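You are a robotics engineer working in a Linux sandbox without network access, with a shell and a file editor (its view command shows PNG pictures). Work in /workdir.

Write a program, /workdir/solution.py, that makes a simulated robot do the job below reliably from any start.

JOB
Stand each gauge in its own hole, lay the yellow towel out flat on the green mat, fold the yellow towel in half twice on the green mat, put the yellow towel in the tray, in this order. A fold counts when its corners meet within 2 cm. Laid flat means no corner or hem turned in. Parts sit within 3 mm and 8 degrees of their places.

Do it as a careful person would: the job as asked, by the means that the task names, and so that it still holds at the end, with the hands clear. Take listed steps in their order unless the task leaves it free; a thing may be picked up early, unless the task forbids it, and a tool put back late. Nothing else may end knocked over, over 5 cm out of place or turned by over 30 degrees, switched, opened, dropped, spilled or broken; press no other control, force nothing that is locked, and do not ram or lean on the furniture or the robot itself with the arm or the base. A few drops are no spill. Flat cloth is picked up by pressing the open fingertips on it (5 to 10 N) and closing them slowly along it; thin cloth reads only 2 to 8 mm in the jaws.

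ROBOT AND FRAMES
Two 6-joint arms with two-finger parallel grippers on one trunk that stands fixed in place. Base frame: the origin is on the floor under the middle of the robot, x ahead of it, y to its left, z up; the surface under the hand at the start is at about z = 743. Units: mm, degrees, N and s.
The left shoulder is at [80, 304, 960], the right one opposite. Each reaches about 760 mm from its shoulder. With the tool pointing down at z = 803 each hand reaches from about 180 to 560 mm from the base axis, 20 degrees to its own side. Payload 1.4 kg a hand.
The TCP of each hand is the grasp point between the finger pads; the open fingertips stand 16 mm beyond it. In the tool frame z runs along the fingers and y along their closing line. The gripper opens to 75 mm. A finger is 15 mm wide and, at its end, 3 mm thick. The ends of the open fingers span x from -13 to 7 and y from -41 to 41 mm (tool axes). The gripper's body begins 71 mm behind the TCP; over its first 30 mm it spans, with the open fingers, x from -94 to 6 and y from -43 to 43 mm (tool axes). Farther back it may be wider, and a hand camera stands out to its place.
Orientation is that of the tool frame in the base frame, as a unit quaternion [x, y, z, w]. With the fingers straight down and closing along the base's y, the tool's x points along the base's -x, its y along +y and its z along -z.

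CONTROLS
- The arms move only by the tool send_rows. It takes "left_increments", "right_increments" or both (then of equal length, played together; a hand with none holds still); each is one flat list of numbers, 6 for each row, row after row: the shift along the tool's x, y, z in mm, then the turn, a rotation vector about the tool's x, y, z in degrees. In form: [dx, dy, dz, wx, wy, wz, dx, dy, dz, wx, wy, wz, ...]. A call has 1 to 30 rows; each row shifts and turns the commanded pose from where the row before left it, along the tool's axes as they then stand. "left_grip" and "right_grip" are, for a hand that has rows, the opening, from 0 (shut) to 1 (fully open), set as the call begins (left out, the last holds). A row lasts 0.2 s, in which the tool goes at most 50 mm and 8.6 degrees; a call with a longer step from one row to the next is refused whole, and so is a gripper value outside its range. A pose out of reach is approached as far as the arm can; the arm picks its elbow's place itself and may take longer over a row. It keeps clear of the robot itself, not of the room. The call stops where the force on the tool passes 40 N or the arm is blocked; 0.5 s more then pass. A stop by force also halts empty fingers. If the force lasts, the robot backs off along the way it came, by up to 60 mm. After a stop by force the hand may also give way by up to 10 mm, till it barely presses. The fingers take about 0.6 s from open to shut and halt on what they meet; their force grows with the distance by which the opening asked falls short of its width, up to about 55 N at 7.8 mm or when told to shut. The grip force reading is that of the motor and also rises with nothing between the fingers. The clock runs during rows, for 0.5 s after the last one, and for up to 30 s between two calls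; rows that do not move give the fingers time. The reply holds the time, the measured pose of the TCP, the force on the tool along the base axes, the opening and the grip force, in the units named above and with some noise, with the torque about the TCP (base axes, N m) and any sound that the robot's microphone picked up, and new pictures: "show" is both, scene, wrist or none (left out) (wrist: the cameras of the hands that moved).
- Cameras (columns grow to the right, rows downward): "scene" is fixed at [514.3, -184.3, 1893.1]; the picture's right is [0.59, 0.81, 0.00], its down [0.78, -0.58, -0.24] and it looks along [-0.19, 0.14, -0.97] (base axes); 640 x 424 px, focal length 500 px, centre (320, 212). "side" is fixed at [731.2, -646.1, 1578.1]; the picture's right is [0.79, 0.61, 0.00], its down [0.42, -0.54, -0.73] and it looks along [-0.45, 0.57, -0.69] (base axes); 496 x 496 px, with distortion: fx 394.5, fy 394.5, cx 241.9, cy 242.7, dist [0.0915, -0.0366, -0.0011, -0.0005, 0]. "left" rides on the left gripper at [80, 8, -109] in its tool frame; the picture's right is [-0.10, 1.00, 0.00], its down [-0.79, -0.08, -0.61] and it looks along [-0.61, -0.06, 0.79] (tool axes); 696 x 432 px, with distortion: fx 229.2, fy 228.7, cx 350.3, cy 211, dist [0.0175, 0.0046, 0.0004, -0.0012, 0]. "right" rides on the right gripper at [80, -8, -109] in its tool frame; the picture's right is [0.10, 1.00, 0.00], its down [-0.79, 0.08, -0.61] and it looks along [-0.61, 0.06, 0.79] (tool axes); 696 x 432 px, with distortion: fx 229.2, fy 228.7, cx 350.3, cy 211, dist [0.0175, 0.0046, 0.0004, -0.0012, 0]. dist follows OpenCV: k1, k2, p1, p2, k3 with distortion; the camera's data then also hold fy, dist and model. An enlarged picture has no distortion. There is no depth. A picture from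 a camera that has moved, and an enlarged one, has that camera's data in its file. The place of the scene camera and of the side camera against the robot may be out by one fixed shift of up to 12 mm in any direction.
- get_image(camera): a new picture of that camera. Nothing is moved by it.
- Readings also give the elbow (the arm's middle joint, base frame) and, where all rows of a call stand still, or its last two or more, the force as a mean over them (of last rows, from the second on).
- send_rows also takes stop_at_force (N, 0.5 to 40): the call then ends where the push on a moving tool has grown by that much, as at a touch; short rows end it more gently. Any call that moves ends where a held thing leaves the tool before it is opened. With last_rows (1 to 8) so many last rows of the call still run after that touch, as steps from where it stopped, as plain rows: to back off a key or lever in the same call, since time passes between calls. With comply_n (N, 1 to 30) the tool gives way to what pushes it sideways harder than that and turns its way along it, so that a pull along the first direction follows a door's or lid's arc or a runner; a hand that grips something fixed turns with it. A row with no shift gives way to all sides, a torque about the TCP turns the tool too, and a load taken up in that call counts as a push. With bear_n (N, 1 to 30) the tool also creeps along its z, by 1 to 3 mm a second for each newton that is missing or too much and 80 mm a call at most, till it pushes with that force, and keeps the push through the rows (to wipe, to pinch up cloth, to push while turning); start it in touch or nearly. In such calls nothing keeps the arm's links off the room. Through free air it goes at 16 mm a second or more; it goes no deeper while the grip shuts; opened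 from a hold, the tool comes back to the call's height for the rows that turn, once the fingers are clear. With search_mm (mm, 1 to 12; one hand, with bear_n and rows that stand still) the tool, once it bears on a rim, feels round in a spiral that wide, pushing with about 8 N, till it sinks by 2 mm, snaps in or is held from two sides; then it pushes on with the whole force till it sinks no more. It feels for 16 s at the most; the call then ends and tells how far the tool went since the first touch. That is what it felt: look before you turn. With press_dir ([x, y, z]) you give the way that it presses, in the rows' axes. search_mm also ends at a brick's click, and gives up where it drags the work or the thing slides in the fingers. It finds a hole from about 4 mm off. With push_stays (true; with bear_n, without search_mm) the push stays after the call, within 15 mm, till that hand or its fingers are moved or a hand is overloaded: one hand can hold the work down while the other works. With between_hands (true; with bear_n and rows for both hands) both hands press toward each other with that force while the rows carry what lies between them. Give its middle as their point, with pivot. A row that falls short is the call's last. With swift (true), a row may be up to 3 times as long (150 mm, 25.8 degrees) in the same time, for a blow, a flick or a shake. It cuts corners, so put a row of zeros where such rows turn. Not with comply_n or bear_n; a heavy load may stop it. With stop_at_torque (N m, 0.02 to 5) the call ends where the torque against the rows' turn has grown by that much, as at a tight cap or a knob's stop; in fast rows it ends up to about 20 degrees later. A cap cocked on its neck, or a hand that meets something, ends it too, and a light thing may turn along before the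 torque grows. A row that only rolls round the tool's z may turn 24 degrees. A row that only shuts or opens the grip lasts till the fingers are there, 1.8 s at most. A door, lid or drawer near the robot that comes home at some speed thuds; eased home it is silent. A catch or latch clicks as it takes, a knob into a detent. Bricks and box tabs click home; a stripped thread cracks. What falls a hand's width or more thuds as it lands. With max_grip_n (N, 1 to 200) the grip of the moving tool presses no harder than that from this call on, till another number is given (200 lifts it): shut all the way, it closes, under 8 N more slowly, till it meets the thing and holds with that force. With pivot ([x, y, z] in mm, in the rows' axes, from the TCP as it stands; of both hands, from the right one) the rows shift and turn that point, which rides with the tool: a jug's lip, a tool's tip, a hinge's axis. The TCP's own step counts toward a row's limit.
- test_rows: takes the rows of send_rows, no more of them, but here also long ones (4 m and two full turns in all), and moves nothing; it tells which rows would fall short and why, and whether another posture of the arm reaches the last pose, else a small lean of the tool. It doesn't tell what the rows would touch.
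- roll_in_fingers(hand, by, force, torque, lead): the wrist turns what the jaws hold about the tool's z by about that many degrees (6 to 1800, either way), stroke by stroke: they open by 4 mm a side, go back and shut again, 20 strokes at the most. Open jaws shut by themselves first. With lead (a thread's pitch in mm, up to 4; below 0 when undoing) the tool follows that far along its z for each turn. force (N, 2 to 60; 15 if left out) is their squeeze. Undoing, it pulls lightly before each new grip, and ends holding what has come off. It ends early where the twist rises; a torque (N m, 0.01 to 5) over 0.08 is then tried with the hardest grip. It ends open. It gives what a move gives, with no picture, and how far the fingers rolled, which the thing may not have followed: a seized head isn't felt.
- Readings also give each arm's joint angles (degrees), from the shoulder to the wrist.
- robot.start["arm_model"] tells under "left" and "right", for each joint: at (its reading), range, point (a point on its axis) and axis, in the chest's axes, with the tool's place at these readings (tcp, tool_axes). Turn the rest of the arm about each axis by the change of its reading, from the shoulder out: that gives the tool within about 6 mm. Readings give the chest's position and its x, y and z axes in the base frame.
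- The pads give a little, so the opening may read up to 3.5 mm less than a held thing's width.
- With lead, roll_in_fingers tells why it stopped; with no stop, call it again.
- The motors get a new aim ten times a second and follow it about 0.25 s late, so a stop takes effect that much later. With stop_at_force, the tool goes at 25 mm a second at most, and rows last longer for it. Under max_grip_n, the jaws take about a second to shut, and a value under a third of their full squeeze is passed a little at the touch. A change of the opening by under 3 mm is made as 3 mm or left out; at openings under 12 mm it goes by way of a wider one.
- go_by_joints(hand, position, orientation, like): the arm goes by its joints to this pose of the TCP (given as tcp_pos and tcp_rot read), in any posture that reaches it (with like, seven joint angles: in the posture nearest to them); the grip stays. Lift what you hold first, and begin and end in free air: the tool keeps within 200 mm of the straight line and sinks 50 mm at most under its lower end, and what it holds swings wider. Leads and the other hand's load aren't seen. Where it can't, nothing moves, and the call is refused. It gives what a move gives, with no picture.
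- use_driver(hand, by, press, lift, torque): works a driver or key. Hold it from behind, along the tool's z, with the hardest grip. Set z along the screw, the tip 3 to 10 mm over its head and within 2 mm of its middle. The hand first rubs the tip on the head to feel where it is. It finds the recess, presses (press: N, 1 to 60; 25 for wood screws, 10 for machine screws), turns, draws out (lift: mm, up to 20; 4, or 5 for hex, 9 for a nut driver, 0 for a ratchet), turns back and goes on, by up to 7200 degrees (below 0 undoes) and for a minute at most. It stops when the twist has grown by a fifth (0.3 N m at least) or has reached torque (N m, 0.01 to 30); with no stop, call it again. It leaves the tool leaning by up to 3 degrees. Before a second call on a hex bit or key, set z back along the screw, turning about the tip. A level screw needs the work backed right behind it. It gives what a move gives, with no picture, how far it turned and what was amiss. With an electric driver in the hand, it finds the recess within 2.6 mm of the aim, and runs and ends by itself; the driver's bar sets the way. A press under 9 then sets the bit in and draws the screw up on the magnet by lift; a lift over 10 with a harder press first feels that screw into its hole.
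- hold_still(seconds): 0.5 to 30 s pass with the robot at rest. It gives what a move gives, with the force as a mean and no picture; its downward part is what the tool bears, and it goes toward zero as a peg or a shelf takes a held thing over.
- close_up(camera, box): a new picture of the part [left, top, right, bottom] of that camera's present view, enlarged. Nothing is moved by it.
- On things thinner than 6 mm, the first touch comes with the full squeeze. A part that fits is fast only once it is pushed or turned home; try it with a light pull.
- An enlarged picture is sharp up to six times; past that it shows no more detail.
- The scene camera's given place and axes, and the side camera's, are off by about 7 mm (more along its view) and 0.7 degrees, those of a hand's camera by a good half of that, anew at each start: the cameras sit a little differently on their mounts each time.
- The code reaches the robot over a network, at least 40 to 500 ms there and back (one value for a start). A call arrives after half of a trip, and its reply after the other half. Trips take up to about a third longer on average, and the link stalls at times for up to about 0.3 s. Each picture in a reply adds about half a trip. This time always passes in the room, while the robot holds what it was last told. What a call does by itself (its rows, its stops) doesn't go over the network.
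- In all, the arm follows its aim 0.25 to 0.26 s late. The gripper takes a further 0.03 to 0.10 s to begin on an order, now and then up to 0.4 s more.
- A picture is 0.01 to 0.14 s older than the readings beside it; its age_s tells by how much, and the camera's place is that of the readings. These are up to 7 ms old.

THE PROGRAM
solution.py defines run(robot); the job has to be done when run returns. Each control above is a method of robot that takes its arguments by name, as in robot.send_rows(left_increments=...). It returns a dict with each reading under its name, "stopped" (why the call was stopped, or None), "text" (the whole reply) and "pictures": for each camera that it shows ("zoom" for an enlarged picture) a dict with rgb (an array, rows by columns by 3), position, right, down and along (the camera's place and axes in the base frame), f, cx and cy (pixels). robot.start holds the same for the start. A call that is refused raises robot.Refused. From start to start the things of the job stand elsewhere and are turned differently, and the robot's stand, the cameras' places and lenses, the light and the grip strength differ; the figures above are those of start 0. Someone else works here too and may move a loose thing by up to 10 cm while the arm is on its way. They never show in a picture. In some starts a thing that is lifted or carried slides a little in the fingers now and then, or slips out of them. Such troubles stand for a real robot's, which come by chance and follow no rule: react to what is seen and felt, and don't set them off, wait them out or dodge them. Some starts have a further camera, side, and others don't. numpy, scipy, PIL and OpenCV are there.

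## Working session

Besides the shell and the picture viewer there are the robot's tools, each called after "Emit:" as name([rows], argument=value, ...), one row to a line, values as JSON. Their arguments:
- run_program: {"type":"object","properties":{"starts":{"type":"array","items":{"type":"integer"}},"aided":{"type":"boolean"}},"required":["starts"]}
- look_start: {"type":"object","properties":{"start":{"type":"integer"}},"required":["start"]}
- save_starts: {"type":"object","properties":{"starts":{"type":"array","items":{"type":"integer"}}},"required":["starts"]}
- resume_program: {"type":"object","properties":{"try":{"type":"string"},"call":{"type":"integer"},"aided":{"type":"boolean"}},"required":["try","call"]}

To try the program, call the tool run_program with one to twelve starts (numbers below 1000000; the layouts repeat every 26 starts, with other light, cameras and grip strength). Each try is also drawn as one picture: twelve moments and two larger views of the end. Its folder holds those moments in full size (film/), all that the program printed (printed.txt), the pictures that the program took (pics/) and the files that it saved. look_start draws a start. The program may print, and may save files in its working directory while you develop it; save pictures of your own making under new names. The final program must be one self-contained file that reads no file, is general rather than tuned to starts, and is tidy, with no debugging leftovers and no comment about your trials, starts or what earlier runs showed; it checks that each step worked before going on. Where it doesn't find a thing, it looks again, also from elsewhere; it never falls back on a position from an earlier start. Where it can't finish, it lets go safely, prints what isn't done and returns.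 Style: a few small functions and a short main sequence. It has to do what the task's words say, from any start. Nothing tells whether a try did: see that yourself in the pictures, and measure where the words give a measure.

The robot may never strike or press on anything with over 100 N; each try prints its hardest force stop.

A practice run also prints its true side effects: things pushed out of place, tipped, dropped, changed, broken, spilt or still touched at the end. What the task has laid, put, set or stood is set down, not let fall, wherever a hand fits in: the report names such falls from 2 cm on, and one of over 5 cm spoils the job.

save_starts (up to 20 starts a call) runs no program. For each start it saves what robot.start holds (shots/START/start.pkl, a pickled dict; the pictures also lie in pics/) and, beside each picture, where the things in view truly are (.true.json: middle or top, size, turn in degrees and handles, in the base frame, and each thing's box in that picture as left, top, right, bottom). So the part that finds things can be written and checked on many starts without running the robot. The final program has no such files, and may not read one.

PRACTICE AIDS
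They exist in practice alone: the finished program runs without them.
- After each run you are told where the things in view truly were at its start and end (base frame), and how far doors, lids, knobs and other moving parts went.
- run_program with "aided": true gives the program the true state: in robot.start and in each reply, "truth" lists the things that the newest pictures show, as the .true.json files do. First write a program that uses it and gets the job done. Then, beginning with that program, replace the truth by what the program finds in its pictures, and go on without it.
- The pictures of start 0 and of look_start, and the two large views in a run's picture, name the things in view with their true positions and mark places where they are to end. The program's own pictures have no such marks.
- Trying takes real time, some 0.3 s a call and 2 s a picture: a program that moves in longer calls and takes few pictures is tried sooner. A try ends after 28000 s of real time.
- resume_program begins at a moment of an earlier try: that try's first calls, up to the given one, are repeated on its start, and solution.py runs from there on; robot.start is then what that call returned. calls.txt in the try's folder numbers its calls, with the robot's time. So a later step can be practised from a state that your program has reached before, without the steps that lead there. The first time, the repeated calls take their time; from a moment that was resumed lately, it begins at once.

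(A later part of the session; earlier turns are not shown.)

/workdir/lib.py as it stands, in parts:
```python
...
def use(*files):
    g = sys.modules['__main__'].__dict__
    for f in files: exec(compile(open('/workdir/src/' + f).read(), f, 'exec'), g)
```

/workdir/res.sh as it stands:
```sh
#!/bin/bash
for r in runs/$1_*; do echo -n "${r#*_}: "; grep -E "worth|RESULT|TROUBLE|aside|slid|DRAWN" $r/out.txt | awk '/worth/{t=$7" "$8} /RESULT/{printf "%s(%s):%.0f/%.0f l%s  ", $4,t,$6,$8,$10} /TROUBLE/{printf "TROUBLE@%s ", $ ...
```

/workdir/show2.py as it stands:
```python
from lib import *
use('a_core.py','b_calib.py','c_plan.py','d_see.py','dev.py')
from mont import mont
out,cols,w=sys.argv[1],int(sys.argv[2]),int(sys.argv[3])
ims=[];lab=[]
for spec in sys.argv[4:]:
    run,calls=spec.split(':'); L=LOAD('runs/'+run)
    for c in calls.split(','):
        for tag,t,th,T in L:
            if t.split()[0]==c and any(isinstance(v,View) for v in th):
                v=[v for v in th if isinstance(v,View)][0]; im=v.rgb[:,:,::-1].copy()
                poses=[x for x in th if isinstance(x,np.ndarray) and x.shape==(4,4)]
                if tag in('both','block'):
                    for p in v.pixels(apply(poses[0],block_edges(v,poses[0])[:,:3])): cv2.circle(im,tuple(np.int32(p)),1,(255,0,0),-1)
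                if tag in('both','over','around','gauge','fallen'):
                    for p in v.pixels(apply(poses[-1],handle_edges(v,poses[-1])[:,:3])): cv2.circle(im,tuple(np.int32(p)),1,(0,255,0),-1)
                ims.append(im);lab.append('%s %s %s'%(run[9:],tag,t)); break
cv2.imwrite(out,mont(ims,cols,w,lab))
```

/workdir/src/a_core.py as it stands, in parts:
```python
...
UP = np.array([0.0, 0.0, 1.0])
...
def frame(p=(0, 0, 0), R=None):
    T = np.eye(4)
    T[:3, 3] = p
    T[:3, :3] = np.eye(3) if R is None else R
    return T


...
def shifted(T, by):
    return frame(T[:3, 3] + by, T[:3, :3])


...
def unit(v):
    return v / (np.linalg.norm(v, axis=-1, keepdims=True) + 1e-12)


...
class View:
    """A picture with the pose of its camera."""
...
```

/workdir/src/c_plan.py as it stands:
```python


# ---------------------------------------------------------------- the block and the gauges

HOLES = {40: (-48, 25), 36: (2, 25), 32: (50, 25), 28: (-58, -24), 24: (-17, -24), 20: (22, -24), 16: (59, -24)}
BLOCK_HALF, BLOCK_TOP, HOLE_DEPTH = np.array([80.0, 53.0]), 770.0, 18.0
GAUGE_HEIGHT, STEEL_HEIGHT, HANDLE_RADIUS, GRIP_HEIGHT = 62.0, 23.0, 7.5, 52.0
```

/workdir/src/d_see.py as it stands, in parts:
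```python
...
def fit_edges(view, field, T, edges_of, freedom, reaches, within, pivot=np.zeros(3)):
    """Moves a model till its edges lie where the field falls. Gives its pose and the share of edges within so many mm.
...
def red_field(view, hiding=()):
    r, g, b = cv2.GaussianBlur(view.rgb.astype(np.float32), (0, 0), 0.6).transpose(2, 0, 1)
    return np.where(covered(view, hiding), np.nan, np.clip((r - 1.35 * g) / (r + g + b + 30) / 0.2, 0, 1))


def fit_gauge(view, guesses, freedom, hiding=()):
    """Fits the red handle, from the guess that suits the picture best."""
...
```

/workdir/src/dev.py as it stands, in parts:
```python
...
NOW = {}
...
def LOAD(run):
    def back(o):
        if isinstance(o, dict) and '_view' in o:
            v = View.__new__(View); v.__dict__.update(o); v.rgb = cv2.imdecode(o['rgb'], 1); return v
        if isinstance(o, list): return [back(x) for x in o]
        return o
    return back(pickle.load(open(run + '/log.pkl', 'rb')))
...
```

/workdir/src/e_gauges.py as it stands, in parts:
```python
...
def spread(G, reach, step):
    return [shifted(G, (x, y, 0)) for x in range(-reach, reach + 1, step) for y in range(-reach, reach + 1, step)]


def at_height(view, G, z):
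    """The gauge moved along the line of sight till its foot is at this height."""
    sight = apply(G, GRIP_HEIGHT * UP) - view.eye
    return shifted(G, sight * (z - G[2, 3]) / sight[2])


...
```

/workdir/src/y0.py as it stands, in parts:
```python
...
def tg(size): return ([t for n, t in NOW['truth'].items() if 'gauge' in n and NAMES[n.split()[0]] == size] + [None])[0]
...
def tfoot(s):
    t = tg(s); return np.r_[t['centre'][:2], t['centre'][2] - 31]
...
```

Emit:
run_program(starts=[7,3,11,0,20,4], aided=true)

```text
start 7: the program ran to its end; ended at 775 s after 498 calls; force stops 0; side effects: none; picture: runs/024_start7/film.png
truly, at the start (base frame, mm): oak block middle [613.0, 405.0, 755.0], turned 13.0 degrees; sixteen millimetre gauge middle [356.0, 399.0, 771.0], turned 4.0 degrees; twenty millimetre gauge middle [457.0, 529.0, 771.0], turned -146.0 degrees; twenty-four millimetre gauge middle [474.0, 462.0, 771.0], turned 29.0 degrees; twenty-eight millimetre gauge middle [400.0, 371.0, 771.0], turned 151.0 degrees; thirty-two millimetre gauge middle [360.0, 500.0, 771.0], turned -91.0 degrees; thirty-six millimetre gauge middle [525.0, 589.0, 771.0], turned 156.0 degrees; forty millimetre gauge middle [330.0, 564.0, 771.0], turned -46.0 degrees; yellow towel middle [376.0, -97.0, 762.0], its own corners [[378.0, -144.0, 744.0], [473.0, -140.0, 744.0], [461.0, -54.0, 744.0], [324.0, 23.0, 744.0]], 31% lying open; green mat top [555.0, 50.0, 743.0], turned -90.0 degrees; tray top [470.0, -335.0, 744.0], turned -90.0 degrees
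truly, at the end (base frame, mm): oak block middle [613.0, 405.0, 755.0], turned 13.0 degrees; sixteen millimetre gauge middle [676.0, 395.0, 783.0], turned -5.0 degrees; twenty millimetre gauge middle [640.0, 386.0, 783.0], turned -147.0 degrees; twenty-four millimetre gauge middle [602.0, 377.0, 783.0], turned 19.0 degrees; twenty-eight millimetre gauge middle [562.0, 368.0, 783.0], turned 151.0 degrees; thirty-two millimetre gauge middle [656.0, 441.0, 783.0], turned -120.0 degrees; thirty-six millimetre gauge middle [609.0, 430.0, 783.0], turned 136.0 degrees; forty millimetre gauge middle [560.0, 418.0, 783.0], turned -87.0 degrees; yellow towel middle [376.0, -100.0, 760.0], its own corners [[378.0, -144.0, 744.0], [473.0, -141.0, 744.0], [463.0, -54.0, 744.0], [321.0, 25.0, 744.0]], 31% lying open; green mat top [555.0, 50.0, 743.0], turned -90.0 degrees; tray top [470.0, -335.0, 744.0], turned -90.0 degrees; tray middle [470.0, -335.0, 755.0], turned -90.0 degrees
[17 23s] calib [557.2  50.5   0.1] 0.69 5 5
[85 130s] STOPPED stopped in row 5 (left hand): the held thing left the tool; the commanded pose is now the measured one
[85 130s] TROUBLE stopped in row 5 (left hand): the held thing left the tool; the comman
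[187 292s] STOPPED stopped in row 6 (left hand): the arm was blocked; the commanded pose is now the measured one
[187 292s] TROUBLE stopped in row 6 (left hand): the arm was blocked; the commanded pose 
[254 394s] TROUBLE the fingers missed gauge 20
[498 770s] DONE
real 1053 cpu 90

start 3: the program ran to its end; ended at 333 s after 188 calls; force stops 0; side effects: none; picture: runs/024_start3/film.png
truly, at the start (base frame, mm): oak block middle [616.0, 358.0, 755.0], turned 92.0 degrees; sixteen millimetre gauge middle [417.0, 350.0, 771.0], turned -143.0 degrees; twenty millimetre gauge middle [561.0, 243.0, 771.0], turned -93.0 degrees; twenty-four millimetre gauge middle [347.0, 432.0, 771.0], turned 70.0 degrees; twenty-eight millimetre gauge middle [328.0, 344.0, 771.0], turned -174.0 degrees; thirty-two millimetre gauge middle [521.0, 384.0, 771.0], turned 3.0 degrees; thirty-six millimetre gauge middle [467.0, 312.0, 771.0], turned 82.0 degrees; forty millimetre gauge middle [436.0, 418.0, 771.0], turned -166.0 degrees; yellow towel middle [382.0, -214.0, 761.0], its own corners [[383.0, -276.0, 744.0], [398.0, -371.0, 772.0], [406.0, -157.0, 744.0], [267.0, -136.0, 741.0]], 29% lying open; green mat top [555.0, -50.0, 743.0], turned -90.0 degrees; tray top [470.0, -435.0, 744.0], turned -90.0 degrees; tray middle [470.0, -435.0, 755.0], turned -90.0 degrees
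truly, at the end (base frame, mm): oak block middle [616.0, 358.0, 755.0], turned 92.0 degrees; sixteen millimetre gauge middle [638.0, 417.0, 783.0], turned -145.0 degrees; twenty millimetre gauge middle [639.0, 381.0, 783.0], turned -114.0 degrees; twenty-four millimetre gauge middle [641.0, 342.0, 783.0], turned 20.0 degrees; twenty-eight millimetre gauge middle [642.0, 301.0, 783.0], turned 155.0 degrees; thirty-two millimetre gauge middle [590.0, 407.0, 783.0], turned 1.0 degrees; thirty-six millimetre gauge middle [591.0, 359.0, 783.0], turned 91.0 degrees; forty millimetre gauge middle [592.0, 310.0, 783.0], turned 170.0 degrees; yellow towel middle [382.0, -214.0, 761.0], its own corners [[383.0, -276.0, 744.0], [398.0, -371.0, 772.0], [406.0, -157.0, 744.0], [267.0, -136.0, 741.0]], 29% lying open; green mat top [555.0, -50.0, 743.0], turned -90.0 degrees; tray top [470.0, -435.0, 744.0], turned -90.0 degrees; tray middle [470.0, -435.0, 755.0], turned -90.0 degrees
[17 26s] calib [556.4 -49.9   0.2] 0.66 5 5
[188 326s] DONE
real 452 cpu 24

start 11: the program ran to its end; ended at 733 s after 400 calls; force stops 0; side effects: none; picture: runs/024_start11/film.png
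truly, at the start (base frame, mm): oak block middle [524.0, 312.0, 755.0], turned -88.0 degrees; sixteen millimetre gauge middle [284.0, 328.0, 771.0], turned -32.0 degrees; twenty millimetre gauge middle [440.0, 390.0, 771.0], turned 6.0 degrees; twenty-four millimetre gauge middle [329.0, 330.0, 771.0], turned 0.0 degrees; twenty-eight millimetre gauge middle [270.0, 435.0, 771.0], turned -152.0 degrees; thirty-two millimetre gauge middle [649.0, 260.0, 771.0], turned 96.0 degrees; thirty-six millimetre gauge middle [583.0, 442.0, 771.0], turned -82.0 degrees; forty millimetre gauge middle [353.0, 250.0, 771.0], turned 29.0 degrees; yellow towel middle [303.0, -206.0, 764.0], its own corners [[284.0, -252.0, 744.0], [342.0, -322.0, 784.0], [300.0, -280.0, 792.0], [248.0, -70.0, 744.0]], 23% lying open; green mat top [505.0, -50.0, 743.0], turned -90.0 degrees; tray top [420.0, -435.0, 744.0], turned -90.0 degrees
truly, at the end (base frame, mm): oak block middle [524.0, 312.0, 755.0], turned -88.0 degrees; sixteen millimetre gauge middle [502.0, 252.0, 783.0], turned -81.0 degrees; twenty millimetre gauge middle [501.0, 290.0, 783.0], turned 41.0 degrees; twenty-four millimetre gauge middle [500.0, 328.0, 783.0], turned 50.0 degrees; twenty-eight millimetre gauge middle [498.0, 369.0, 783.0], turned 158.0 degrees; thirty-two millimetre gauge middle [551.0, 263.0, 783.0], turned 106.0 degrees; thirty-six millimetre gauge middle [550.0, 311.0, 783.0], turned -102.0 degrees; forty millimetre gauge middle [548.0, 361.0, 783.0], turned 49.0 degrees; yellow towel middle [303.0, -206.0, 764.0], its own corners [[284.0, -252.0, 744.0], [342.0, -322.0, 784.0], [300.0, -280.0, 792.0], [248.0, -70.0, 744.0]], 23% lying open; green mat top [505.0, -50.0, 743.0], turned -90.0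 degrees; tray top [420.0, -435.0, 744.0], turned -90.0 degrees; tray middle [420.0, -435.0, 755.0], turned -90.0 degrees
[17 26s] calib [508.4 -50.8   0.4] 0.64 5 5
[32 50s] astray left [-4.  63.4 38.2 47.8  1.3  3. ] [-0.1  0.4 -2.5  0.3 -0.  -0.2]
[33 50s] TROUBLE gauge 32 is no longer where it was seen
[224 412s] TROUBLE gauge 20 would not go into its hole
[289 534s] TROUBLE gauge 20 would not go into its hole
[400 732s] DONE
real 1005 cpu 54

start 0: the program ran to its end; ended at 639 s after 491 calls; force stops 0; side effects: none; picture: runs/024_start0/film.png
truly, at the start (base frame, mm): oak block middle [548.0, 361.0, 755.0], turned 20.0 degrees; sixteen millimetre gauge middle [419.0, 350.0, 771.0], turned -100.0 degrees; twenty millimetre gauge middle [217.0, 445.0, 771.0], turned -179.0 degrees; twenty-four millimetre gauge middle [217.0, 301.0, 771.0], turned 148.0 degrees; twenty-eight millimetre gauge middle [251.0, 512.0, 771.0], turned 42.0 degrees; thirty-two millimetre gauge middle [412.0, 299.0, 771.0], turned -82.0 degrees; thirty-six millimetre gauge middle [451.0, 498.0, 771.0], turned 126.0 degrees; forty millimetre gauge middle [282.0, 368.0, 771.0], turned -151.0 degrees; yellow towel middle [333.0, -134.0, 763.0], its own corners [[322.0, -191.0, 744.0], [372.0, -224.0, 790.0], [435.0, -115.0, 744.0], [260.0, -10.0, 744.0]], 29% lying open; green mat top [455.0, 0.0, 743.0], turned -90.0 degrees; tray top [370.0, -385.0, 744.0], turned -90.0 degrees
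truly, at the end (base frame, mm): oak block middle [548.0, 361.0, 755.0], turned 20.0 degrees; sixteen millimetre gauge middle [612.0, 359.0, 783.0], turned -100.0 degrees; twenty millimetre gauge middle [578.0, 346.0, 783.0], turned -155.0 degrees; twenty-four millimetre gauge middle [541.0, 333.0, 783.0], turned 73.0 degrees; twenty-eight millimetre gauge middle [502.0, 319.0, 783.0], turned -28.0 degrees; thirty-two millimetre gauge middle [587.0, 402.0, 783.0], turned -72.0 degrees; thirty-six millimetre gauge middle [542.0, 386.0, 783.0], turned 105.0 degrees; forty millimetre gauge middle [494.0, 368.0, 783.0], turned 158.0 degrees; yellow towel middle [333.0, -134.0, 763.0], its own corners [[322.0, -191.0, 744.0], [372.0, -224.0, 790.0], [435.0, -115.0, 744.0], [260.0, -10.0, 744.0]], 29% lying open; green mat top [455.0, 0.0, 743.0], turned -90.0 degrees; tray top [370.0, -385.0, 744.0], turned -90.0 degrees; tray middle [370.0, -385.0, 755.0], turned -90.0 degrees
[17 22s] calib [456.1   0.1   0.1] 0.71 5 5
[136 216s] TROUBLE gauge 20 would not go into its hole
[204 310s] TROUBLE the fingers missed gauge 24
[225 330s] TROUBLE the fingers missed gauge 24
[248 351s] TROUBLE the fingers missed gauge 24
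[273 374s] TROUBLE the fingers missed gauge 24
[296 396s] TROUBLE the fingers missed gauge 24
[319 417s] TROUBLE the fingers missed gauge 24
[342 438s] TROUBLE the fingers missed gauge 24
[363 458s] TROUBLE the fingers missed gauge 24
[491 635s] DONE
real 974 cpu 81

start 20: the program ran to its end; ended at 736 s after 482 calls; force stops 0; side effects: none; picture: runs/024_start20/film.png
truly, at the start (base frame, mm): oak block middle [712.0, 334.0, 755.0], turned 16.0 degrees; sixteen millimetre gauge middle [353.0, 384.0, 771.0], turned 157.0 degrees; twenty millimetre gauge middle [357.0, 318.0, 771.0], turned 133.0 degrees; twenty-four millimetre gauge middle [567.0, 433.0, 771.0], turned -64.0 degrees; twenty-eight millimetre gauge middle [503.0, 395.0, 771.0], turned -7.0 degrees; thirty-two millimetre gauge middle [360.0, 442.0, 771.0], turned -31.0 degrees; thirty-six millimetre gauge middle [410.0, 261.0, 771.0], turned 115.0 degrees; forty millimetre gauge middle [487.0, 273.0, 771.0], turned -135.0 degrees; yellow towel middle [409.0, -160.0, 763.0], its own corners [[421.0, -202.0, 744.0], [522.0, -185.0, 744.0], [536.0, -138.0, 744.0], [307.0, -67.0, 744.0]], 29% lying open; green mat top [555.0, -50.0, 743.0], turned -90.0 degrees; tray top [470.0, -435.0, 744.0], turned -90.0 degrees
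truly, at the end (base frame, mm): oak block middle [698.0, 333.0, 755.0], turned 18.0 degrees; sixteen millimetre gauge middle [343.0, 136.0, 774.0], turned 161.0 degrees; twenty millimetre gauge middle [357.0, 318.0, 771.0], turned 133.0 degrees; twenty-four millimetre gauge middle [567.0, 433.0, 771.0], turned -64.0 degrees; twenty-eight millimetre gauge middle [503.0, 395.0, 771.0], turned -7.0 degrees; thirty-two millimetre gauge middle [360.0, 442.0, 771.0], turned -31.0 degrees; thirty-six millimetre gauge middle [410.0, 261.0, 771.0], turned 115.0 degrees; forty millimetre gauge middle [487.0, 273.0, 771.0], turned -135.0 degrees; yellow towel middle [409.0, -160.0, 763.0], its own corners [[421.0, -202.0, 744.0], [522.0, -185.0, 744.0], [536.0, -138.0, 744.0], [307.0, -67.0, 744.0]], 29% lying open; green mat top [555.0, -50.0, 743.0], turned -90.0 degrees; tray top [470.0, -435.0, 744.0], turned -90.0 degrees; tray middle [470.0, -435.0, 755.0], turned -90.0 degrees
[17 24s] calib [557.8 -49.6   0.1] 0.67 5 5
[31 44s] astray left [ 5.6 67.6 37.1 31.6 -2.9 -0.7] [ 0.   1.3 -3.6  0.4 -0.1  0. ]
[55 83s] astray left [ 2.8 76.6 21.  33.7 -2.6 -0.1] [-0.   3.   6.4  3.1  0.1 -0.2]
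[56 83s] TROUBLE the block is no longer where it was seen
[87 131s] astray left [ 2.8 77.8 18.5 34.9 -2.6 -0.1] [ 0.1  5.1  5.8  4.7 -0.1  0. ]
[88 131s] TROUBLE the block is no longer where it was seen
[119 181s] astray left [ 2.8 78.2 17.7 35.3 -2.6 -0.2] [0.1 6.5 7.  4.6 1.6 0.5]
[120 181s] TROUBLE the block is no longer where it was seen
[125 192s] astray left [-26.7  -7.  147.1  -8.5  -2.9  -0.6] [ 0.2 -0.1  3.1 -0.1 -0.6 -0.8]
[152 232s] astray left [ 2.8 77.8 18.5 34.9 -2.6 -0.1] [0.1 2.1 8.7 3.2 1.2 1.4]
[153 232s] TROUBLE the block is no longer where it was seen
[184 282s] astray left [ 2.8 78.4 17.3 35.5 -2.6 -0.2] [0.1 5.7 8.6 3.9 1.8 1.4]
[185 282s] TROUBLE the block is no longer where it was seen
[190 292s] astray left [-26.8  -6.8 147.2  -9.4  -2.6  -0.6] [ 0.6 -0.2  2.6  0.2 -0.9 -0.4]
[217 333s] astray left [ 2.8 77.6 18.8 34.8 -2.6 -0.1] [0.  3.7 9.4 2.2 1.7 1.2]
[218 333s] TROUBLE the block is no longer where it was seen
[248 378s] STOPPED stopped in row 4 (left hand): the held thing left the tool; the commanded pose is now the measured one
[248 378s] TROUBLE stopped in row 4 (left hand): the held thing left the tool; the comman
[274 413s] astray left [ 2.8 78.5 17.  35.7 -2.6 -0.1] [ 0.1  2.7 11.5  1.7  1.2  0.1]
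[275 413s] TROUBLE the block is no longer where it was seen
[307 462s] TROUBLE the block is no longer where it was seen
[337 511s] astray left [ 2.8 77.9 18.4 35.  -2.6 -0.1] [-0.   2.7  9.5  2.7  1.5  0.7]
[338 511s] TROUBLE the block is no longer where it was seen
[371 564s] astray left [ 2.8 77.6 19.  34.7 -2.6 -0.1] [0.2 3.3 8.1 3.3 1.3 0.7]
[372 564s] TROUBLE the block is no longer where it was seen
[399 610s] astray left [ 2.8 78.  18.1 35.2 -2.6 -0.1] [0.1 2.9 8.9 2.8 1.6 1.4]
[400 610s] TROUBLE the block is no longer where it was seen
[431 659s] astray left [ 2.9 77.9 18.3 35.  -2.6 -0.2] [0.1 6.2 6.4 4.4 1.2 0.9]
[432 659s] TROUBLE the block is no longer where it was seen
[464 709s] TROUBLE the block is no longer where it was seen
[482 730s] FAILED not all the gauges stand in their holes
real 1013 cpu 71

start 4: the program ran to its end; ended at 1423 s after 1034 calls; force stops 0; side effects: none; picture: runs/024_start4/film.png
truly, at the start (base frame, mm): oak block middle [679.0, 353.0, 755.0], turned 178.0 degrees; sixteen millimetre gauge middle [439.0, 467.0, 771.0], turned 74.0 degrees; twenty millimetre gauge middle [564.0, 293.0, 771.0], turned 139.0 degrees; twenty-four millimetre gauge middle [562.0, 474.0, 771.0], turned -24.0 degrees; twenty-eight millimetre gauge middle [441.0, 277.0, 771.0], turned -48.0 degrees; thirty-two millimetre gauge middle [380.0, 414.0, 771.0], turned -161.0 degrees; thirty-six millimetre gauge middle [448.0, 389.0, 771.0], turned 69.0 degrees; forty millimetre gauge middle [522.0, 356.0, 771.0], turned -177.0 degrees; yellow towel middle [391.0, -194.0, 760.0], its own corners [[364.0, -223.0, 744.0], [447.0, -329.0, 769.0], [454.0, -222.0, 744.0], [340.0, -50.0, 744.0]], 31% lying open; green mat top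 [555.0, -50.0, 743.0], turned -90.0 degrees; tray top [470.0, -435.0, 744.0], turned -90.0 degrees; tray middle [470.0, -435.0, 755.0], turned -90.0 degrees
truly, at the end (base frame, mm): oak block middle [671.0, 352.0, 755.0], turned 177.0 degrees; sixteen millimetre gauge middle [365.0, 421.0, 771.0], turned 79.0 degrees; twenty millimetre gauge middle [650.0, 377.0, 783.0], turned 119.0 degrees; twenty-four millimetre gauge middle [480.0, 341.0, 771.0], turned -39.0 degrees; twenty-eight millimetre gauge middle [731.0, 373.0, 783.0], turned -39.0 degrees; thirty-two millimetre gauge middle [621.0, 329.0, 783.0], turned -180.0 degrees; thirty-six millimetre gauge middle [676.0, 330.0, 793.0], turned 69.0 degrees; forty millimetre gauge middle [508.0, 120.0, 774.0], turned 134.0 degrees; yellow towel middle [391.0, -194.0, 760.0], its own corners [[364.0, -223.0, 744.0], [447.0, -329.0, 769.0], [454.0, -222.0, 744.0], [340.0, -50.0, 744.0]], 31% lying open; green mat top [555.0, -50.0, 743.0], turned -90.0 degrees; tray top [470.0, -435.0, 744.0], turned -90.0 degrees; tray middle [470.0, -435.0, 755.0], turned -90.0 degrees
[17 21s] calib [555.6 -51.   -0.1] 0.68 5 5
[123 182s] TROUBLE gauge 24 would not go into its hole
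[195 283s] astray left [ 3.6 60.4 38.5 46.3 -2.8  0.3] [-0.2 -1.1  2.5 -0.7  0.   0. ]
[427 599s] TROUBLE gauge 36 is no longer where it was seen
[504 708s] astray left [ 13.8  17.9  75.8  81.5  -1.  -10.3] [ 2.2 -6.5 11.5 -8.2 -2.5 -2.1]
[576 799s] TROUBLE the fingers missed gauge 28
[629 868s] TROUBLE the fingers missed gauge 20
[667 911s] STOPPED stopped in row 5 (left hand): the arm was blocked; the commanded pose is now the measured one
[667 911s] TROUBLE stopped in row 5 (left hand): the arm was blocked; the commanded pose 
[720 986s] TROUBLE the fingers missed gauge 40
[890 1211s] STOPPED stopped in row 12 (left hand): the held thing left the tool; the commanded pose is now the measured one
[890 1211s] NOTE heard thud
[890 1211s] TROUBLE stopped in row 12 (left hand): the held thing left the tool; the comma
[988 1360s] TROUBLE gauge 40 would not go into its hole
[1034 1423s] FAILED not all the gauges stand in their holes
real 2136 cpu 278
```

```bash
cd /workdir; ./res.sh 024 | cut -c1-900; F='^\[[0-9]* [0-9]*s\] (gauge|block)'; grep -vE "$F" runs/024_start11/out.txt | grep -A22 -m1 "GAUGE 20" | cut -c1-150
```

```text
start0: 16(30.0 -1):-1/0 l1  16(30.0 -1):-1/0 l1  16(30.0 -1):18/18 l1  32(30.0 -1):19/18 l1  20(20.0 -1):-0/0 l1  20(20.0 -1):-0/0 l1  20(20.0 -1):-0/0 l1  TROUBLE@[136 aside 20(30.0 -1):18/18 l2  36(30.0 -1):19/18 l1  TROUBLE@[204 TROUBLE@[225 TROUBLE@[248 TROUBLE@[273 TROUBLE@[296 TROUBLE@[319 TROUBLE@[342 TROUBLE@[363 aside 24(30.0 -1):18/18 l1  28(30.0 -1):18/18 l1  40(30.0 -1):0/0 l1  40(30.0 -1):0/0 l1  40(30.0 -1):17/17 l1  
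start11: TROUBLE@[33 32(45.0 -1):18/18 l1  40(30.0 -1):18/18 l1  36(30.0 -1):19/18 l1  16(30.0 -1):0/0 l1  slid? 16(30.0 -1):0/0 l1  slid? 16(30.0 -1):18/18 l1  28(30.0 -1):1/0 l2  28(30.0 -1):18/17 l1  20(30.0 -1):-1/0 l2  20(30.0 -1):-1/0 l1  20(30.0 -1):-1/0 l1  TROUBLE@[224 aside 20(30.0 -1):-1/0 l3  20(30.0 -1):-1/0 l1  20(30.0 -1):-1/0 l1  TROUBLE@[289 aside 20(30.0 -1):-1/0 l2  20(30.0 -1):-1/0 l1  20(30.0 -1):17/18 l1  24(30.0 -1):1/0 l1  24(30.0 -1):18/18 l3  
start20: drawn TROUBLE@[56 aside slid? TROUBLE@[88 aside slid? TROUBLE@[120 aside slid? TROUBLE@[153 aside slid? TROUBLE@[185 aside slid? TROUBLE@[218 aside TROUBLE@[248 slid? TROUBLE@[275 aside TROUBLE@[307 aside slid? TROUBLE@[338 aside slid? TROUBLE@[372 aside slid? TROUBLE@[400 aside slid? TROUBLE@[432 aside slid? TROUBLE@[464 aside 
start3: 16(35.0 -1):18/18 l1  20(35.0 -1):18/18 l3  24(35.0 -1):18/18 l1  28(35.0 -1):18/18 l1  32(30.0 -1):19/18 l1  36(30.0 -1):19/18 l2  40(30.0 -1):19/18 l1  
start4: 28(50.0 -1):18/18 l3  40(45.0 -1):25/17 l2  24(40.0 -1):3/0 l3  24(40.0 -1):9/0 l1  24(40.0 -1):9/0 l1  TROUBLE@[123 aside 24(40.0 -1):19/18 l3  36(30.0 -1):5/0 l3  36(30.0 -1):11/0 l2  20(30.0 -1):23/18 l3  32(30.0 -1):19/18 l1  16(30.0 -1):20/18 l2  aside TROUBLE@[427 20(35.0 -1):1/0 l2  20(35.0 -1):22/18 l3  TROUBLE@[576 TROUBLE@[629 TROUBLE@[667 slid? aside TROUBLE@[720 aside aside slid? TROUBLE@[890 slid? slid? 40(45.0 -1):2/0 l2  40(45.0 -1):4/0 l1  40(45.0 -1):4/0 l1  TROUBLE@[988 aside 
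start7: 16(40.0 -1):19/18 l3  32(35.0 -1):23/18 l2  TROUBLE@[85 slid? aside slid? aside TROUBLE@[187 slid? aside TROUBLE@[254 slid? aside slid? aside aside 20(30.0 -1):20/18 l3  36(30.0 -1):18/18 l1  24(30.0 -1):21/18 l1  40(30.0 -1):19/18 l1  28(30.0 -1):19/18 l1  
[182 326s] GAUGE 20
[185 330s] over 0.96 err [ 2.3  1.8 -0. ] tilt 0
[187 333s]  around 0.98 err [ 2.4  1.6 -0.1] tilt 0 mono [1.7 1.6 0.2] off [-1.7 -0.7 -0.9]
[188 335s]  width 13.7
[191 340s]   both 0.97 0.92 foot [-2.9  2.5 53.5] lean [0.4 0. ] true [-3.4  3.5 53. ] tilt 1 moved [-0.3  0.   0.3]
[193 343s]   both 0.68 0.92 foot [-10.   -1.3  20.2] lean [-11.1   0.1] true [-9.6 -0.3 19.6] tilt 11 moved [-0.1 -0.  -0.1]
[195 346s]   both 0.74 1.0 foot [-1.5  3.2  4.2] lean [-11.2  -0.3] true [-1.5  2.7  3.6] tilt 11 moved [0.  0.1 0.1]
[197 348s]   both 0.8 0.96 foot [ 0.9 -0.9  9. ] lean [-11.7  -0.2] true [ 1.3 -0.5  8.7] tilt 12 moved [-0.1 -0.1 -0.1]
[201 362s]   both 0.87 0.98 foot [ 8.4 -2.1  0.6] lean [-2.9 -0.4] true [ 7.1 -1.9  0. ] tilt 3 moved [-0.2  0.   0.3]
[201 362s] RESULT 20 depth -0.59 true 0.0 looks 2
[204 367s]   both 0.97 0.9 foot [-3.5  1.5 54.1] lean [0.5 0. ] true [-3.6  2.1 54. ] tilt 1 moved [-0.2 -0.   0. ]
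[206 370s]   both 0.86 0.94 foot [-9.1 -1.3 22. ] lean [-11.3   0.5] true [-8.7  0.1 21.6] tilt 11 moved [-0.2 -0.1  0. ]
[208 373s]   both 0.78 1.0 foot [-0.9  1.2  6.6] lean [-11.6  -0.1] true [-0.   1.   5.6] tilt 11 moved [-0.  0. -0.]
[212 386s]   both 0.88 1.0 foot [7.2 0.2 0.6] lean [-2.4 -0.6] true [6.3 0.3 0. ] tilt 2 moved [-0.1  0.1  0.1]
[212 386s] RESULT 20 depth -0.63 true 0.0 looks 1
[215 390s]   both 0.97 0.9 foot [-4.2  1.9 54.1] lean [ 0.6 -0.1] true [-3.6  2.2 53. ] tilt 1 moved [-0.2 -0.   0.1]
[217 394s]   both 0.81 0.94 foot [-11.1  -1.2  20.2] lean [-11.    0.3] true [-10.3   0.3  19.6] tilt 11 moved [-0.1 -0.1 -0.1]
[219 397s]   both 0.8 0.98 foot [-0.3  0.7  8.3] lean [-11.6   0.1] true [0.7 0.2 7.6] tilt 11 moved [-0.1  0.   0. ]
[223 410s]   both 0.89 1.0 foot [6.8 0.3 0.8] lean [-2.5 -0.7] true [ 7.  -0.3  0. ] tilt 2 moved [-0.1  0.   0.1]
[223 410s] RESULT 20 depth -0.79 true 0.0 looks 1
[224 412s] TROUBLE gauge 20 would not go into its hole 13.7 ([509.0, 292.0, 827.0], 1)
[230 425s] aside [-6.3  2.5 -1.3] [-0. -0.  1.] ([513.0, 116.0, 774.0], 2)
[245 441s] SURVEY [16, 20, 24, 28, 32, 36, 40] loose [24, 20] askew []
```

```bash
cd /workdir; F='^\[[0-9]* [0-9]*s\] (gauge|block)'; grep -vE "$F" runs/024_start7/out.txt | awk -F'[][ ]' '$2>=78 && $2<=340' | cut -c1-175
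```

```text
[79 121s] over 0.95 err [ 0.9  4.9 -0. ] tilt 0
[81 124s]  around 0.97 err [ 3.3  6.  -3. ] tilt 0 mono [-1.   4.2 -0.6] off [ 1.3  0.8 -3. ]
[83 126s]  around 0.96 err [ 2.8  5.6 -2.3] tilt 0 mono [-0.8  4.1 -0.4] off [-0.1 -1.2  2.1]
[84 127s]  width 13.4
[85 130s] TROUBLE stopped in row 5 (left hand): the held thing left the tool; the comman 0.0 ([462.0, 574.0, 750.0], 94)
[109 154s] fallen [0.8 0.8] [461.5 579.5 750.4] [ 0.2  1.  -0.1] [([462.0, 574.0, 750.0], 94, 167.0)]
[109 154s] SURVEY [16, 20, 24, 28, 32, 36, 40] loose [40, 28, 24, 36, 20] askew [20]
[109 154s] righting [-18.8  -1.  -40.1 -35.  -30.8]
[112 160s] over 0.76 err [-0.3  7.3  0.3] tilt 94
[114 163s]  around 0.72 err [-0.8 10.5 -4.3] tilt 94 mono [-1.  10.1 -4.4]  off [-2.1  0.8 -0. ]
[115 165s]  width 13.7
[118 168s]   slid? 0.49 0.53 [-2.2  0.4 -0. ] [-1.2  0.1 -1.3]
[122 184s] aside [ 1.7 -1.1 -2.1] [-0.4 -0.9 -0. ] ([386.0, 195.0, 754.0], 87)
[142 210s] fallen [0.8 0.9] [381.1 192.8 758.6] [-0.3 -0.9 -0.2] [([384.0, 194.0, 753.0], 94, -26.0)]
[142 210s] SURVEY [16, 20, 24, 28, 32, 36, 40] loose [40, 28, 24, 36, 20] askew [20]
[142 210s] righting [  6.3  -1.   -1.   -1.   -1.  -43.  -31.1 -21.1  -1.6  -1.   -1.   -1.   -1. ]
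[145 219s] over 0.83 err [-2.5 -2.7  9.4] tilt 94
[147 222s]  around 0.92 err [-1.9 -1.8 -1.9] tilt 94 mono [-1.9 -1.6 -2.7]  off [-3.2 -0.9 -8.1]
[149 225s]  around 0.92 err [-1.8 -1.8 -2.8] tilt 94 mono [-1.8 -2.1 -1.5]  off [-0.8  3.5 -2.2]
[151 228s]  around 0.85 err [ -2.1   2.1 -31.9] tilt 94 mono [-0.8 -0.3 -1.3]  off [ 3.6  9.6 -2.6]
[153 234s]  around 0.5 err [-0.2 -2.2 -2.7] tilt 94 mono [ -5.3 -11.  -25.5]  off [ -3.6 -11.2   3.1]
[154 236s]  width 14.0
[157 239s]   slid? 0.35 0.52 [ 2.7 -1.4 -9.5] [ 7.7 -3.1  1.6]
[160 247s] aside [-1.8 -0.  -0.1] [-0.4 -0.9  0. ] ([377.0, 191.0, 753.0], 90)
[180 271s] fallen [0.8 0.9] [373.8 188.7 757.6] [-0.3 -0.9 -0.2] [([376.0, 190.0, 752.0], 94, -26.0)]
[180 271s] SURVEY [16, 20, 24, 28, 32, 36, 40] loose [40, 28, 24, 36, 20] askew [20]
[180 271s] righting [ -1.   -1.   -1.   -1.  -43.6 -31.9 -22.  -17.7  -1.   -1.   -1.   -1. ]
[183 280s] over 0.97 err [-1.1 -1.9  8.5] tilt 94
[185 283s]  around 1.0 err [ -3.2 -11.   29.8] tilt 94 mono [-0.9 -0.8  1.3]  off [-2.7 -2.  -2.4]
[187 292s] TROUBLE stopped in row 6 (left hand): the arm was blocked; the commanded pose  32.5 ([376.0, 190.0, 752.0], 94)
[209 318s] fallen [0.8 0.9] [375.8 186.9 752.2] [-0.3 -0.9 -0.2] [([376.0, 190.0, 752.0], 94, -26.0)]
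[209 318s] SURVEY [16, 20, 24, 28, 32, 36, 40] loose [40, 28, 24, 36, 20] askew [20]
[209 318s] righting [-1 -1 -1 -1 -1 -1]
[212 326s] over 0.83 err [ 0.6 -2.4  2.5] tilt 94
[214 329s]  around 0.81 err [-1.3 -2.7 -8.2] tilt 94 mono [-0.2 -1.1  0.7]  off [-3.2  1.6 -5.9]
[216 333s]  around 0.63 err [ 0.1 -2.3 -3.3] tilt 94 mono [-0.1 -2.7 -2. ]  off [ 0.3 -1.   4.6]
[218 336s]  around 0.52 err [-1.  -1.9 -4.8] tilt 94 mono [-1.3 -2.2 -3.6]  off [ 0.2 -0.6  1.6]
[219 337s]  width 14.0
[222 341s]   slid? 0.41 0.6 [  2.7   0.7 -10.7] [ 8.7 -3.7 -0.2]
[225 348s] aside [-3.1  0.8  0.2] [-0.4 -0.9 -0. ] ([375.0, 190.0, 753.0], 91)
[245 373s] fallen [0.9 0.9] [371.3 188.4 758.4] [-0.3 -0.9 -0.2] [([374.0, 190.0, 752.0], 94, -26.0)]
[245 373s] SURVEY [16, 20, 24, 28, 32, 36, 40] loose [40, 28, 36, 24, 20] askew [20]
[245 373s] righting [ -1.   -1.   -1.   -1.  -45.7 -33.8 -23.7 -19.3  -1.   -1.   -1.   -1. ]
[248 382s] over 0.97 err [-1.5 -2.4  8.9] tilt 94
[250 385s]  around 0.97 err [-1.1 -3.2 11.4] tilt 94 mono [-2.  -3.5  2.3]  off [ 1.4  8.5 16. ]
[253 393s]  around 0.31 err [-1.1 -3.2 11.4] tilt 94 mono [1.5 1.3 5.8]  off [-0.9 -1.3  2.1]
[254 394s]  width 0.0
[254 394s] TROUBLE the fingers missed gauge 20 0.0 ([374.0, 190.0, 752.0], 94)
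[275 419s] fallen [0.8 0.9] [372.1 187.9 757.8] [-0.3 -0.9 -0.2] [([374.0, 190.0, 752.0], 94, -26.0)]
[275 419s] SURVEY [16, 20, 24, 28, 32, 36, 40] loose [40, 28, 24, 36, 20] askew [20]
[275 419s] righting [ -1.   -1.   -1.   -1.  -44.8 -32.8 -22.7 -18.3  -1.   -1.   -1.   -1. ]
[278 429s] over 0.94 err [-1.5 -1.8  8.7] tilt 94
[280 432s]  around 0.97 err [-1.2 -2.5  4.3] tilt 94 mono [-2.3 -3.1  0.8]  off [0.8 4.7 3. ]
[282 436s]  around 0.68 err [-1.8 -2.  -4.6] tilt 94 mono [-2.2 -2.6 -5.3]  off [-1.5 -1.6 -7.7]
[284 438s]  around 0.7 err [-1.1 -2.2 -0.2] tilt 94 mono [-3.7 -4.4 -7.6]  off [ 1.1 -2.4  2.2]
[286 441s]  around 0.78 err [-1.1 -2.   3.3] tilt 94 mono [-4.  -3.4 -5.1]  off [-2.2  0.5  1.7]
[287 442s]  width 13.7
[290 446s]   slid? 0.58 0.69 [-3.4  0.3  2.9] [ 3.9 -1.6 -1.3]
[293 454s] aside [-3.2  0.9  0.6] [-0.4 -0.9 -0. ] ([376.0, 193.0, 752.0], 93)
[313 479s] fallen [0.9 0.9] [373.9 191.7 757.9] [-0.3 -0.9 -0.2] [([376.0, 193.0, 753.0], 94, -27.0)]
[313 479s] SURVEY [16, 20, 24, 28, 32, 36, 40] loose [40, 28, 36, 24, 20] askew [20]
[313 479s] righting [ -1.   -1.   -1.   -1.  -43.3 -31.3 -21.3  -1.8  -1.   -1.   -1.   -1. ]
[316 489s] over 0.96 err [-1.6 -1.8  7.8] tilt 94
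[318 492s]  around 1.0 err [-1.  -1.9 10.9] tilt 94 mono [-2.1 -2.9  0.5]  off [ 2.4  3.6 12.2]
[320 497s]  around 0.58 err [ -1.7  -3.2 -15.9] tilt 94 mono [3.1 3.9 6.8]  off [ -0.    2.  -17.8]
[322 502s]  around 0.35 err [ -1.7  -3.2 -15.9] tilt 94 mono [ -3.5  -6.6 -17.1]  off [-0.3 -1.6  0.5]
[323 503s]  width 13.9
[326 507s]   slid? 0.15 0.11 [-4.5 -1.4  4.2] [-4.   2.3  0.9]
[329 515s] aside [-1.5 -1.3 -3.4] [-0.4 -0.9 -0. ] ([379.0, 185.0, 764.0], 119)
```

```bash
cd /workdir; F='^\[[0-9]* [0-9]*s\] (gauge|block)'; grep -vE "$F" runs/024_start4/out.txt | awk -F'[][ ]' '($2>=66 && $2<=125)' | cut -c1-150;  python3 show2.py v/a.png 3 520 024_start4:96,110,123
```

```text
[67 89s]   both 0.14 1.0 foot [-8.9 -0.3 21.1] lean [-8.8 -0.4] true [-12.4   1.9  21.4] tilt 11 moved [-0.3 -0.2 -0.7]
[69 91s]   both 0.56 0.96 foot [ 8.2  1.  11.4] lean [-9.5 -0.6] true [ 0.   3.  12.4] tilt 11 moved [-0.2  0.   0.1]
[71 93s]   both 0.85 0.91 foot [-0.1  0.4  2.4] lean [-8.6 -0.5] true [-9.5  1.9  3.3] tilt 10 moved [-0.2  0.   0.1]
[75 104s]   both 0.08 0.93 foot [  3.5  -3.5 -24.6] lean [-1.7 -0.5] true [  0.3  -0.2 -17. ] tilt 4 moved [-0.  0.  0.]
[75 104s] RESULT 40 depth 24.82 true 17.0 looks 2
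[77 107s] worth 9.39 9.39 tilt 40.0 -1
[77 107s] GAUGE 24
[80 111s] over 1.0 err [ 9.   7.4 -0. ] tilt 0
[82 114s]  around 0.83 err [10.1  7.4 -1.1] tilt 0 mono [ 7.1  6.6 -0.3] off [ 3.1  1.3 -0.2]
[84 116s]  around 0.85 err [8.5 7.  0.2] tilt 0 mono [6.2 6.4 0.8] off [-1.9 -0.6  1. ]
[85 117s]  width 12.5
[88 121s]   both 1.0 0.9 foot [-0.7 -1.2 50.5] lean [-0.1 -0.1] true [-9.4 -0.4 54. ] tilt 1 moved [-0.3 -0.  -2.3]
[90 124s]   both 0.94 0.73 foot [-10.7   0.4  14.6] lean [-9.6 -0.3] true [-20.4   0.6  16.4] tilt 9 moved [-0.2  0.   0. ]
[92 126s]   both 0.84 0.77 foot [ 0.5 -0.6 10.4] lean [-10.4  -0.5] true [-9.9 -0.1 12.5] tilt 10 moved [-0.2 -0.   0. ]
[94 128s]   both 0.91 0.7 foot [-5.6  0.9  2.1] lean [-9.7 -0.8] true [-15.2   0.9   4.5] tilt 9 moved [-0.1 -0.   0. ]
[96 130s]   both 0.9 0.75 foot [0.  0.3 7.2] lean [-10.6  -0.6] true [-9.6  0.9  8.5] tilt 10 moved [-0.1 -0.   0.1]
[100 142s]   both 0.97 0.71 foot [ 4.9 -1.2 -2.7] lean [-2.2 -0.7] true [-4.3 -0.7  0. ] tilt 2 moved [-0.1 -0.   0. ]
[100 142s] RESULT 24 depth 2.71 true 0.0 looks 3
[103 145s]   both 0.97 0.88 foot [-1.9 -3.1 49.4] lean [ 0.1 -0.3] true [-10.8  -2.1  53. ] tilt 1 moved [-0.1 -0.   0. ]
[105 148s]   both 0.95 0.75 foot [-11.1  -0.7  14.6] lean [-9.7 -0.2] true [-19.5  -0.7  16.4] tilt 9 moved [-0.1  0.  -0.1]
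[107 150s]   both 0.23 0.77 foot [1.  2.2 6.7] lean [-10.6  -0.5] true [-8.8 -0.3 11.5] tilt 10 moved [-0.2 -0.   0.1]
[111 161s]   both 0.02 0.71 foot [ 2.   1.3 -9.5] lean [-1.5 -0.6] true [-5.5  0.4  0. ] tilt 2 moved [-0.1 -0.1  0. ]
[111 161s] RESULT 24 depth 9.49 true 0.0 looks 1
[114 164s]   both 1.0 0.88 foot [-2.8 -1.4 48.8] lean [ 0.  -0.4] true [-9.7 -1.2 54. ] tilt 1 moved [-0.1  0.   0. ]
[116 167s]   both 0.95 0.79 foot [-9.4 -0.  17.3] lean [-10.   -0.2] true [-18.2   0.1  19.5] tilt 9 moved [-0.2 -0.   0. ]
[118 169s]   both 0.44 0.75 foot [ 2.7 -2.   9.1] lean [-10.7  -0.3] true [-7.6  0.4 12.5] tilt 10 moved [-0.1 -0.  -0. ]
[122 180s]   both 0.01 0.71 foot [ 2.6  1.2 -9.3] lean [-1.5 -0.8] true [-5.5  0.5  0. ] tilt 2 moved [ 0.1 -0.1 -0. ]
[122 180s] RESULT 24 depth 9.3 true 0.0 looks 1
[123 182s] TROUBLE gauge 24 would not go into its hole 12.5 ([683.0, 374.0, 822.0], 1)
```

View /workdir/v/a.png

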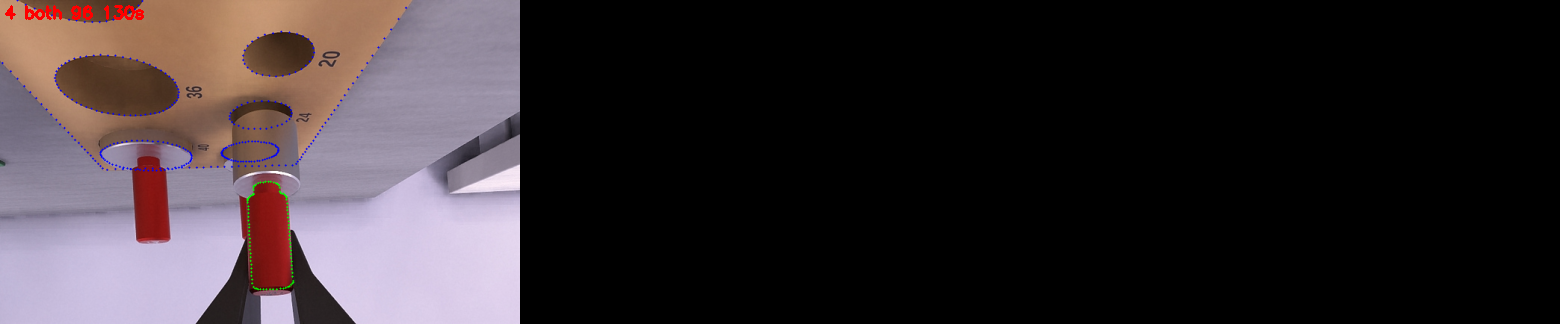

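```bash
cd /workdir; grep -m3 "gauge 24" runs/024_start4/out.txt | cut -c1-120; cat > t34.py <<'E'
from lib import *
use('a_core.py','b_calib.py','c_plan.py','d_see.py','e_gauges.py','dev.py','y0.py')
data=[]
for run in sorted(glob.glob('runs/024_*'))+['runs/023_start2','runs/023_start14']:
    seen=set(); over=None
    for tag,t,th,T in LOAD(run):
        NOW['truth']=T
        if tag=='over': over=th
        if tag=='around' and tg(th[0]) and tg(th[0])['tilt']<3 and th[0] not in seen and tg(th[0])['centre'][2]<776:
            seen.add(th[0]); data.append((run[5:],t,th[0],over[1].__dict__,th[1].__dict__,tfoot(th[0])))
pickle.dump(data,open('around.pkl','wb')); print(len(data))
E
python3 t34.py; cat > t35.py <<'E'
from lib import *
use('a_core.py','b_calib.py','c_plan.py','d_see.py','e_gauges.py','dev.py','y0.py')
def V(d): v=View.__new__(View); v.__dict__.update(d); return v
rng=np.random.default_rng(0); R=[]
for run,t,size,o,a,foot in pickle.load(open('around.pkl','rb')):
    o,a=V(o),V(a); r=[]
    for v in (o,a):
        s=unit(foot+44*UP-v.eye); f=red_field(v)
        G,_=fit_gauge(v,spread(frame(foot),9,3),(3,3,3,.3,.3))
        for blur,d in ((0.4,-6),(0.4,6),(0.02,-6),(0.02,6)):
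            G0=shifted(G,s*(d-s@(G[:3,3]-foot)))
            G2,sh=fit_edges(v,f,G0,handle_edges,np.r_[8,8,8,.3,.3,.01,blur],(4,2,1,.7),.25,52*UP)
            r.append(s@(G2[:3,3]-foot))
        r.append(at_height(v,G,foot[2])[:3,3]@s-foot@s if v is o else np.degrees(np.arcsin(-s[2])))
    R.append(r)
    if 'start4' in run or abs(r[7])>3: print(run,t,size,np.array(r))
R=np.array(R); print(np.median(R,0),R.std(0),np.abs(R-np.median(R,0)).max(0),sep='\n')
E
python3 t35.py
```

```text
[33 35s] gauge 24 0.92 0.92 [566.4 475.2 741.9] err [5.7 1.9 0. ] tilt 0
[123 182s] TROUBLE gauge 24 would not go into its hole 12.5 ([683.0, 374.0, 822.0], 1)
[135 200s] gauge 24 0.89 0.93 [352.6 189.5 749.7] err [-3.1  5.3  0. ] tilt 0
50
024_start0 35 41s 16 [-2.5 -2.2  4.9  5.3  0.7  3.7  3.9  3.7  3.8 25.1]
024_start0 82 119s 32 [-2.3 -2.   4.7  4.8  1.7  2.7  2.8  4.2  4.3 24.9]
024_start0 182 275s 36 [ 0.7  1.   5.7  5.8  2.5  3.9  4.1  4.8  4.8 25.5]
024_start0 426 539s 28 [ 1.   1.3  6.5  6.6  2.8  4.1  4.3  5.3  5.3 25.9]
024_start0 445 570s 40 [ 0.3  0.5  5.4  5.5  0.8  3.   3.1  4.1  4.2 25.5]
024_start11 52 73s 32 [ 3.6  3.7  6.2  6.3  7.1  6.3  6.7  4.8  4.8 13.8]
024_start11 75 114s 40 [-2.4 -2.1  4.4  4.5  1.2  1.   1.1  3.7  3.8 26.8]
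024_start4 38 43s 28 [1.5 1.5 2.2 2.3 4.4 2.8 2.9 2.6 2.6 6.7]
024_start4 61 80s 40 [ 1.   1.1  2.1  2.2  6.   6.6  6.9  3.3  3.2 11.6]
024_start4 82 114s 24 [ 1.5  1.6  2.5  2.6  8.   8.2  7.6  3.7  3.7 16.8]
024_start4 175 252s 36 [ 0.4  0.7  3.1  3.2  3.5  2.3  2.3  2.6  2.6 26.5]
024_start4 214 311s 20 [ 0.2  0.4  2.6  2.7  3.6  4.   4.1  3.2  3.2 26.1]
024_start4 243 352s 32 [-0.2 -0.   2.5  2.6  3.4  2.2  2.3  2.3  2.3 26.1]
024_start4 268 388s 16 [-1.3 -1.   2.2  2.3  4.4  2.8  2.9  2.6  2.6 26.8]
023_start2 74 108s 24 [-4.4  2.8 -4.9 -4.8 -0.1 -4.7  0.  -4.  -3.9 86.3]
023_start14 41 55s 40 [ 0.1  0.4  5.2  5.3  2.5  3.2  3.4  4.4  4.4 27.6]
023_start14 59 87s 32 [-0.6 -0.4  4.7  4.8  2.1  3.3  3.4  4.5  4.5 27.9]
023_start14 123 195s 28 [-6.3 -5.2  4.   4.3  0.8 -0.3 -0.1  3.6  3.7 56.9]
023_start14 141 233s 16 [-3.5 -2.9  4.2  4.4  2.   2.8  2.8  5.   5.1 27.2]
023_start14 161 268s 24 [ 0.4  0.6  5.3  5.4  1.3  3.8  3.9  4.7  4.7 27.4]
[-1.3 -0.9  3.3  3.4  1.3  1.4  1.5  2.6  2.6 26.3]
[ 2.1  2.1  1.9  1.9  2.   2.7  2.1  1.8  1.8 16.2]
[ 4.9  5.2  8.2  8.2  6.8  8.9  6.1  6.5  6.5 60.1]
```

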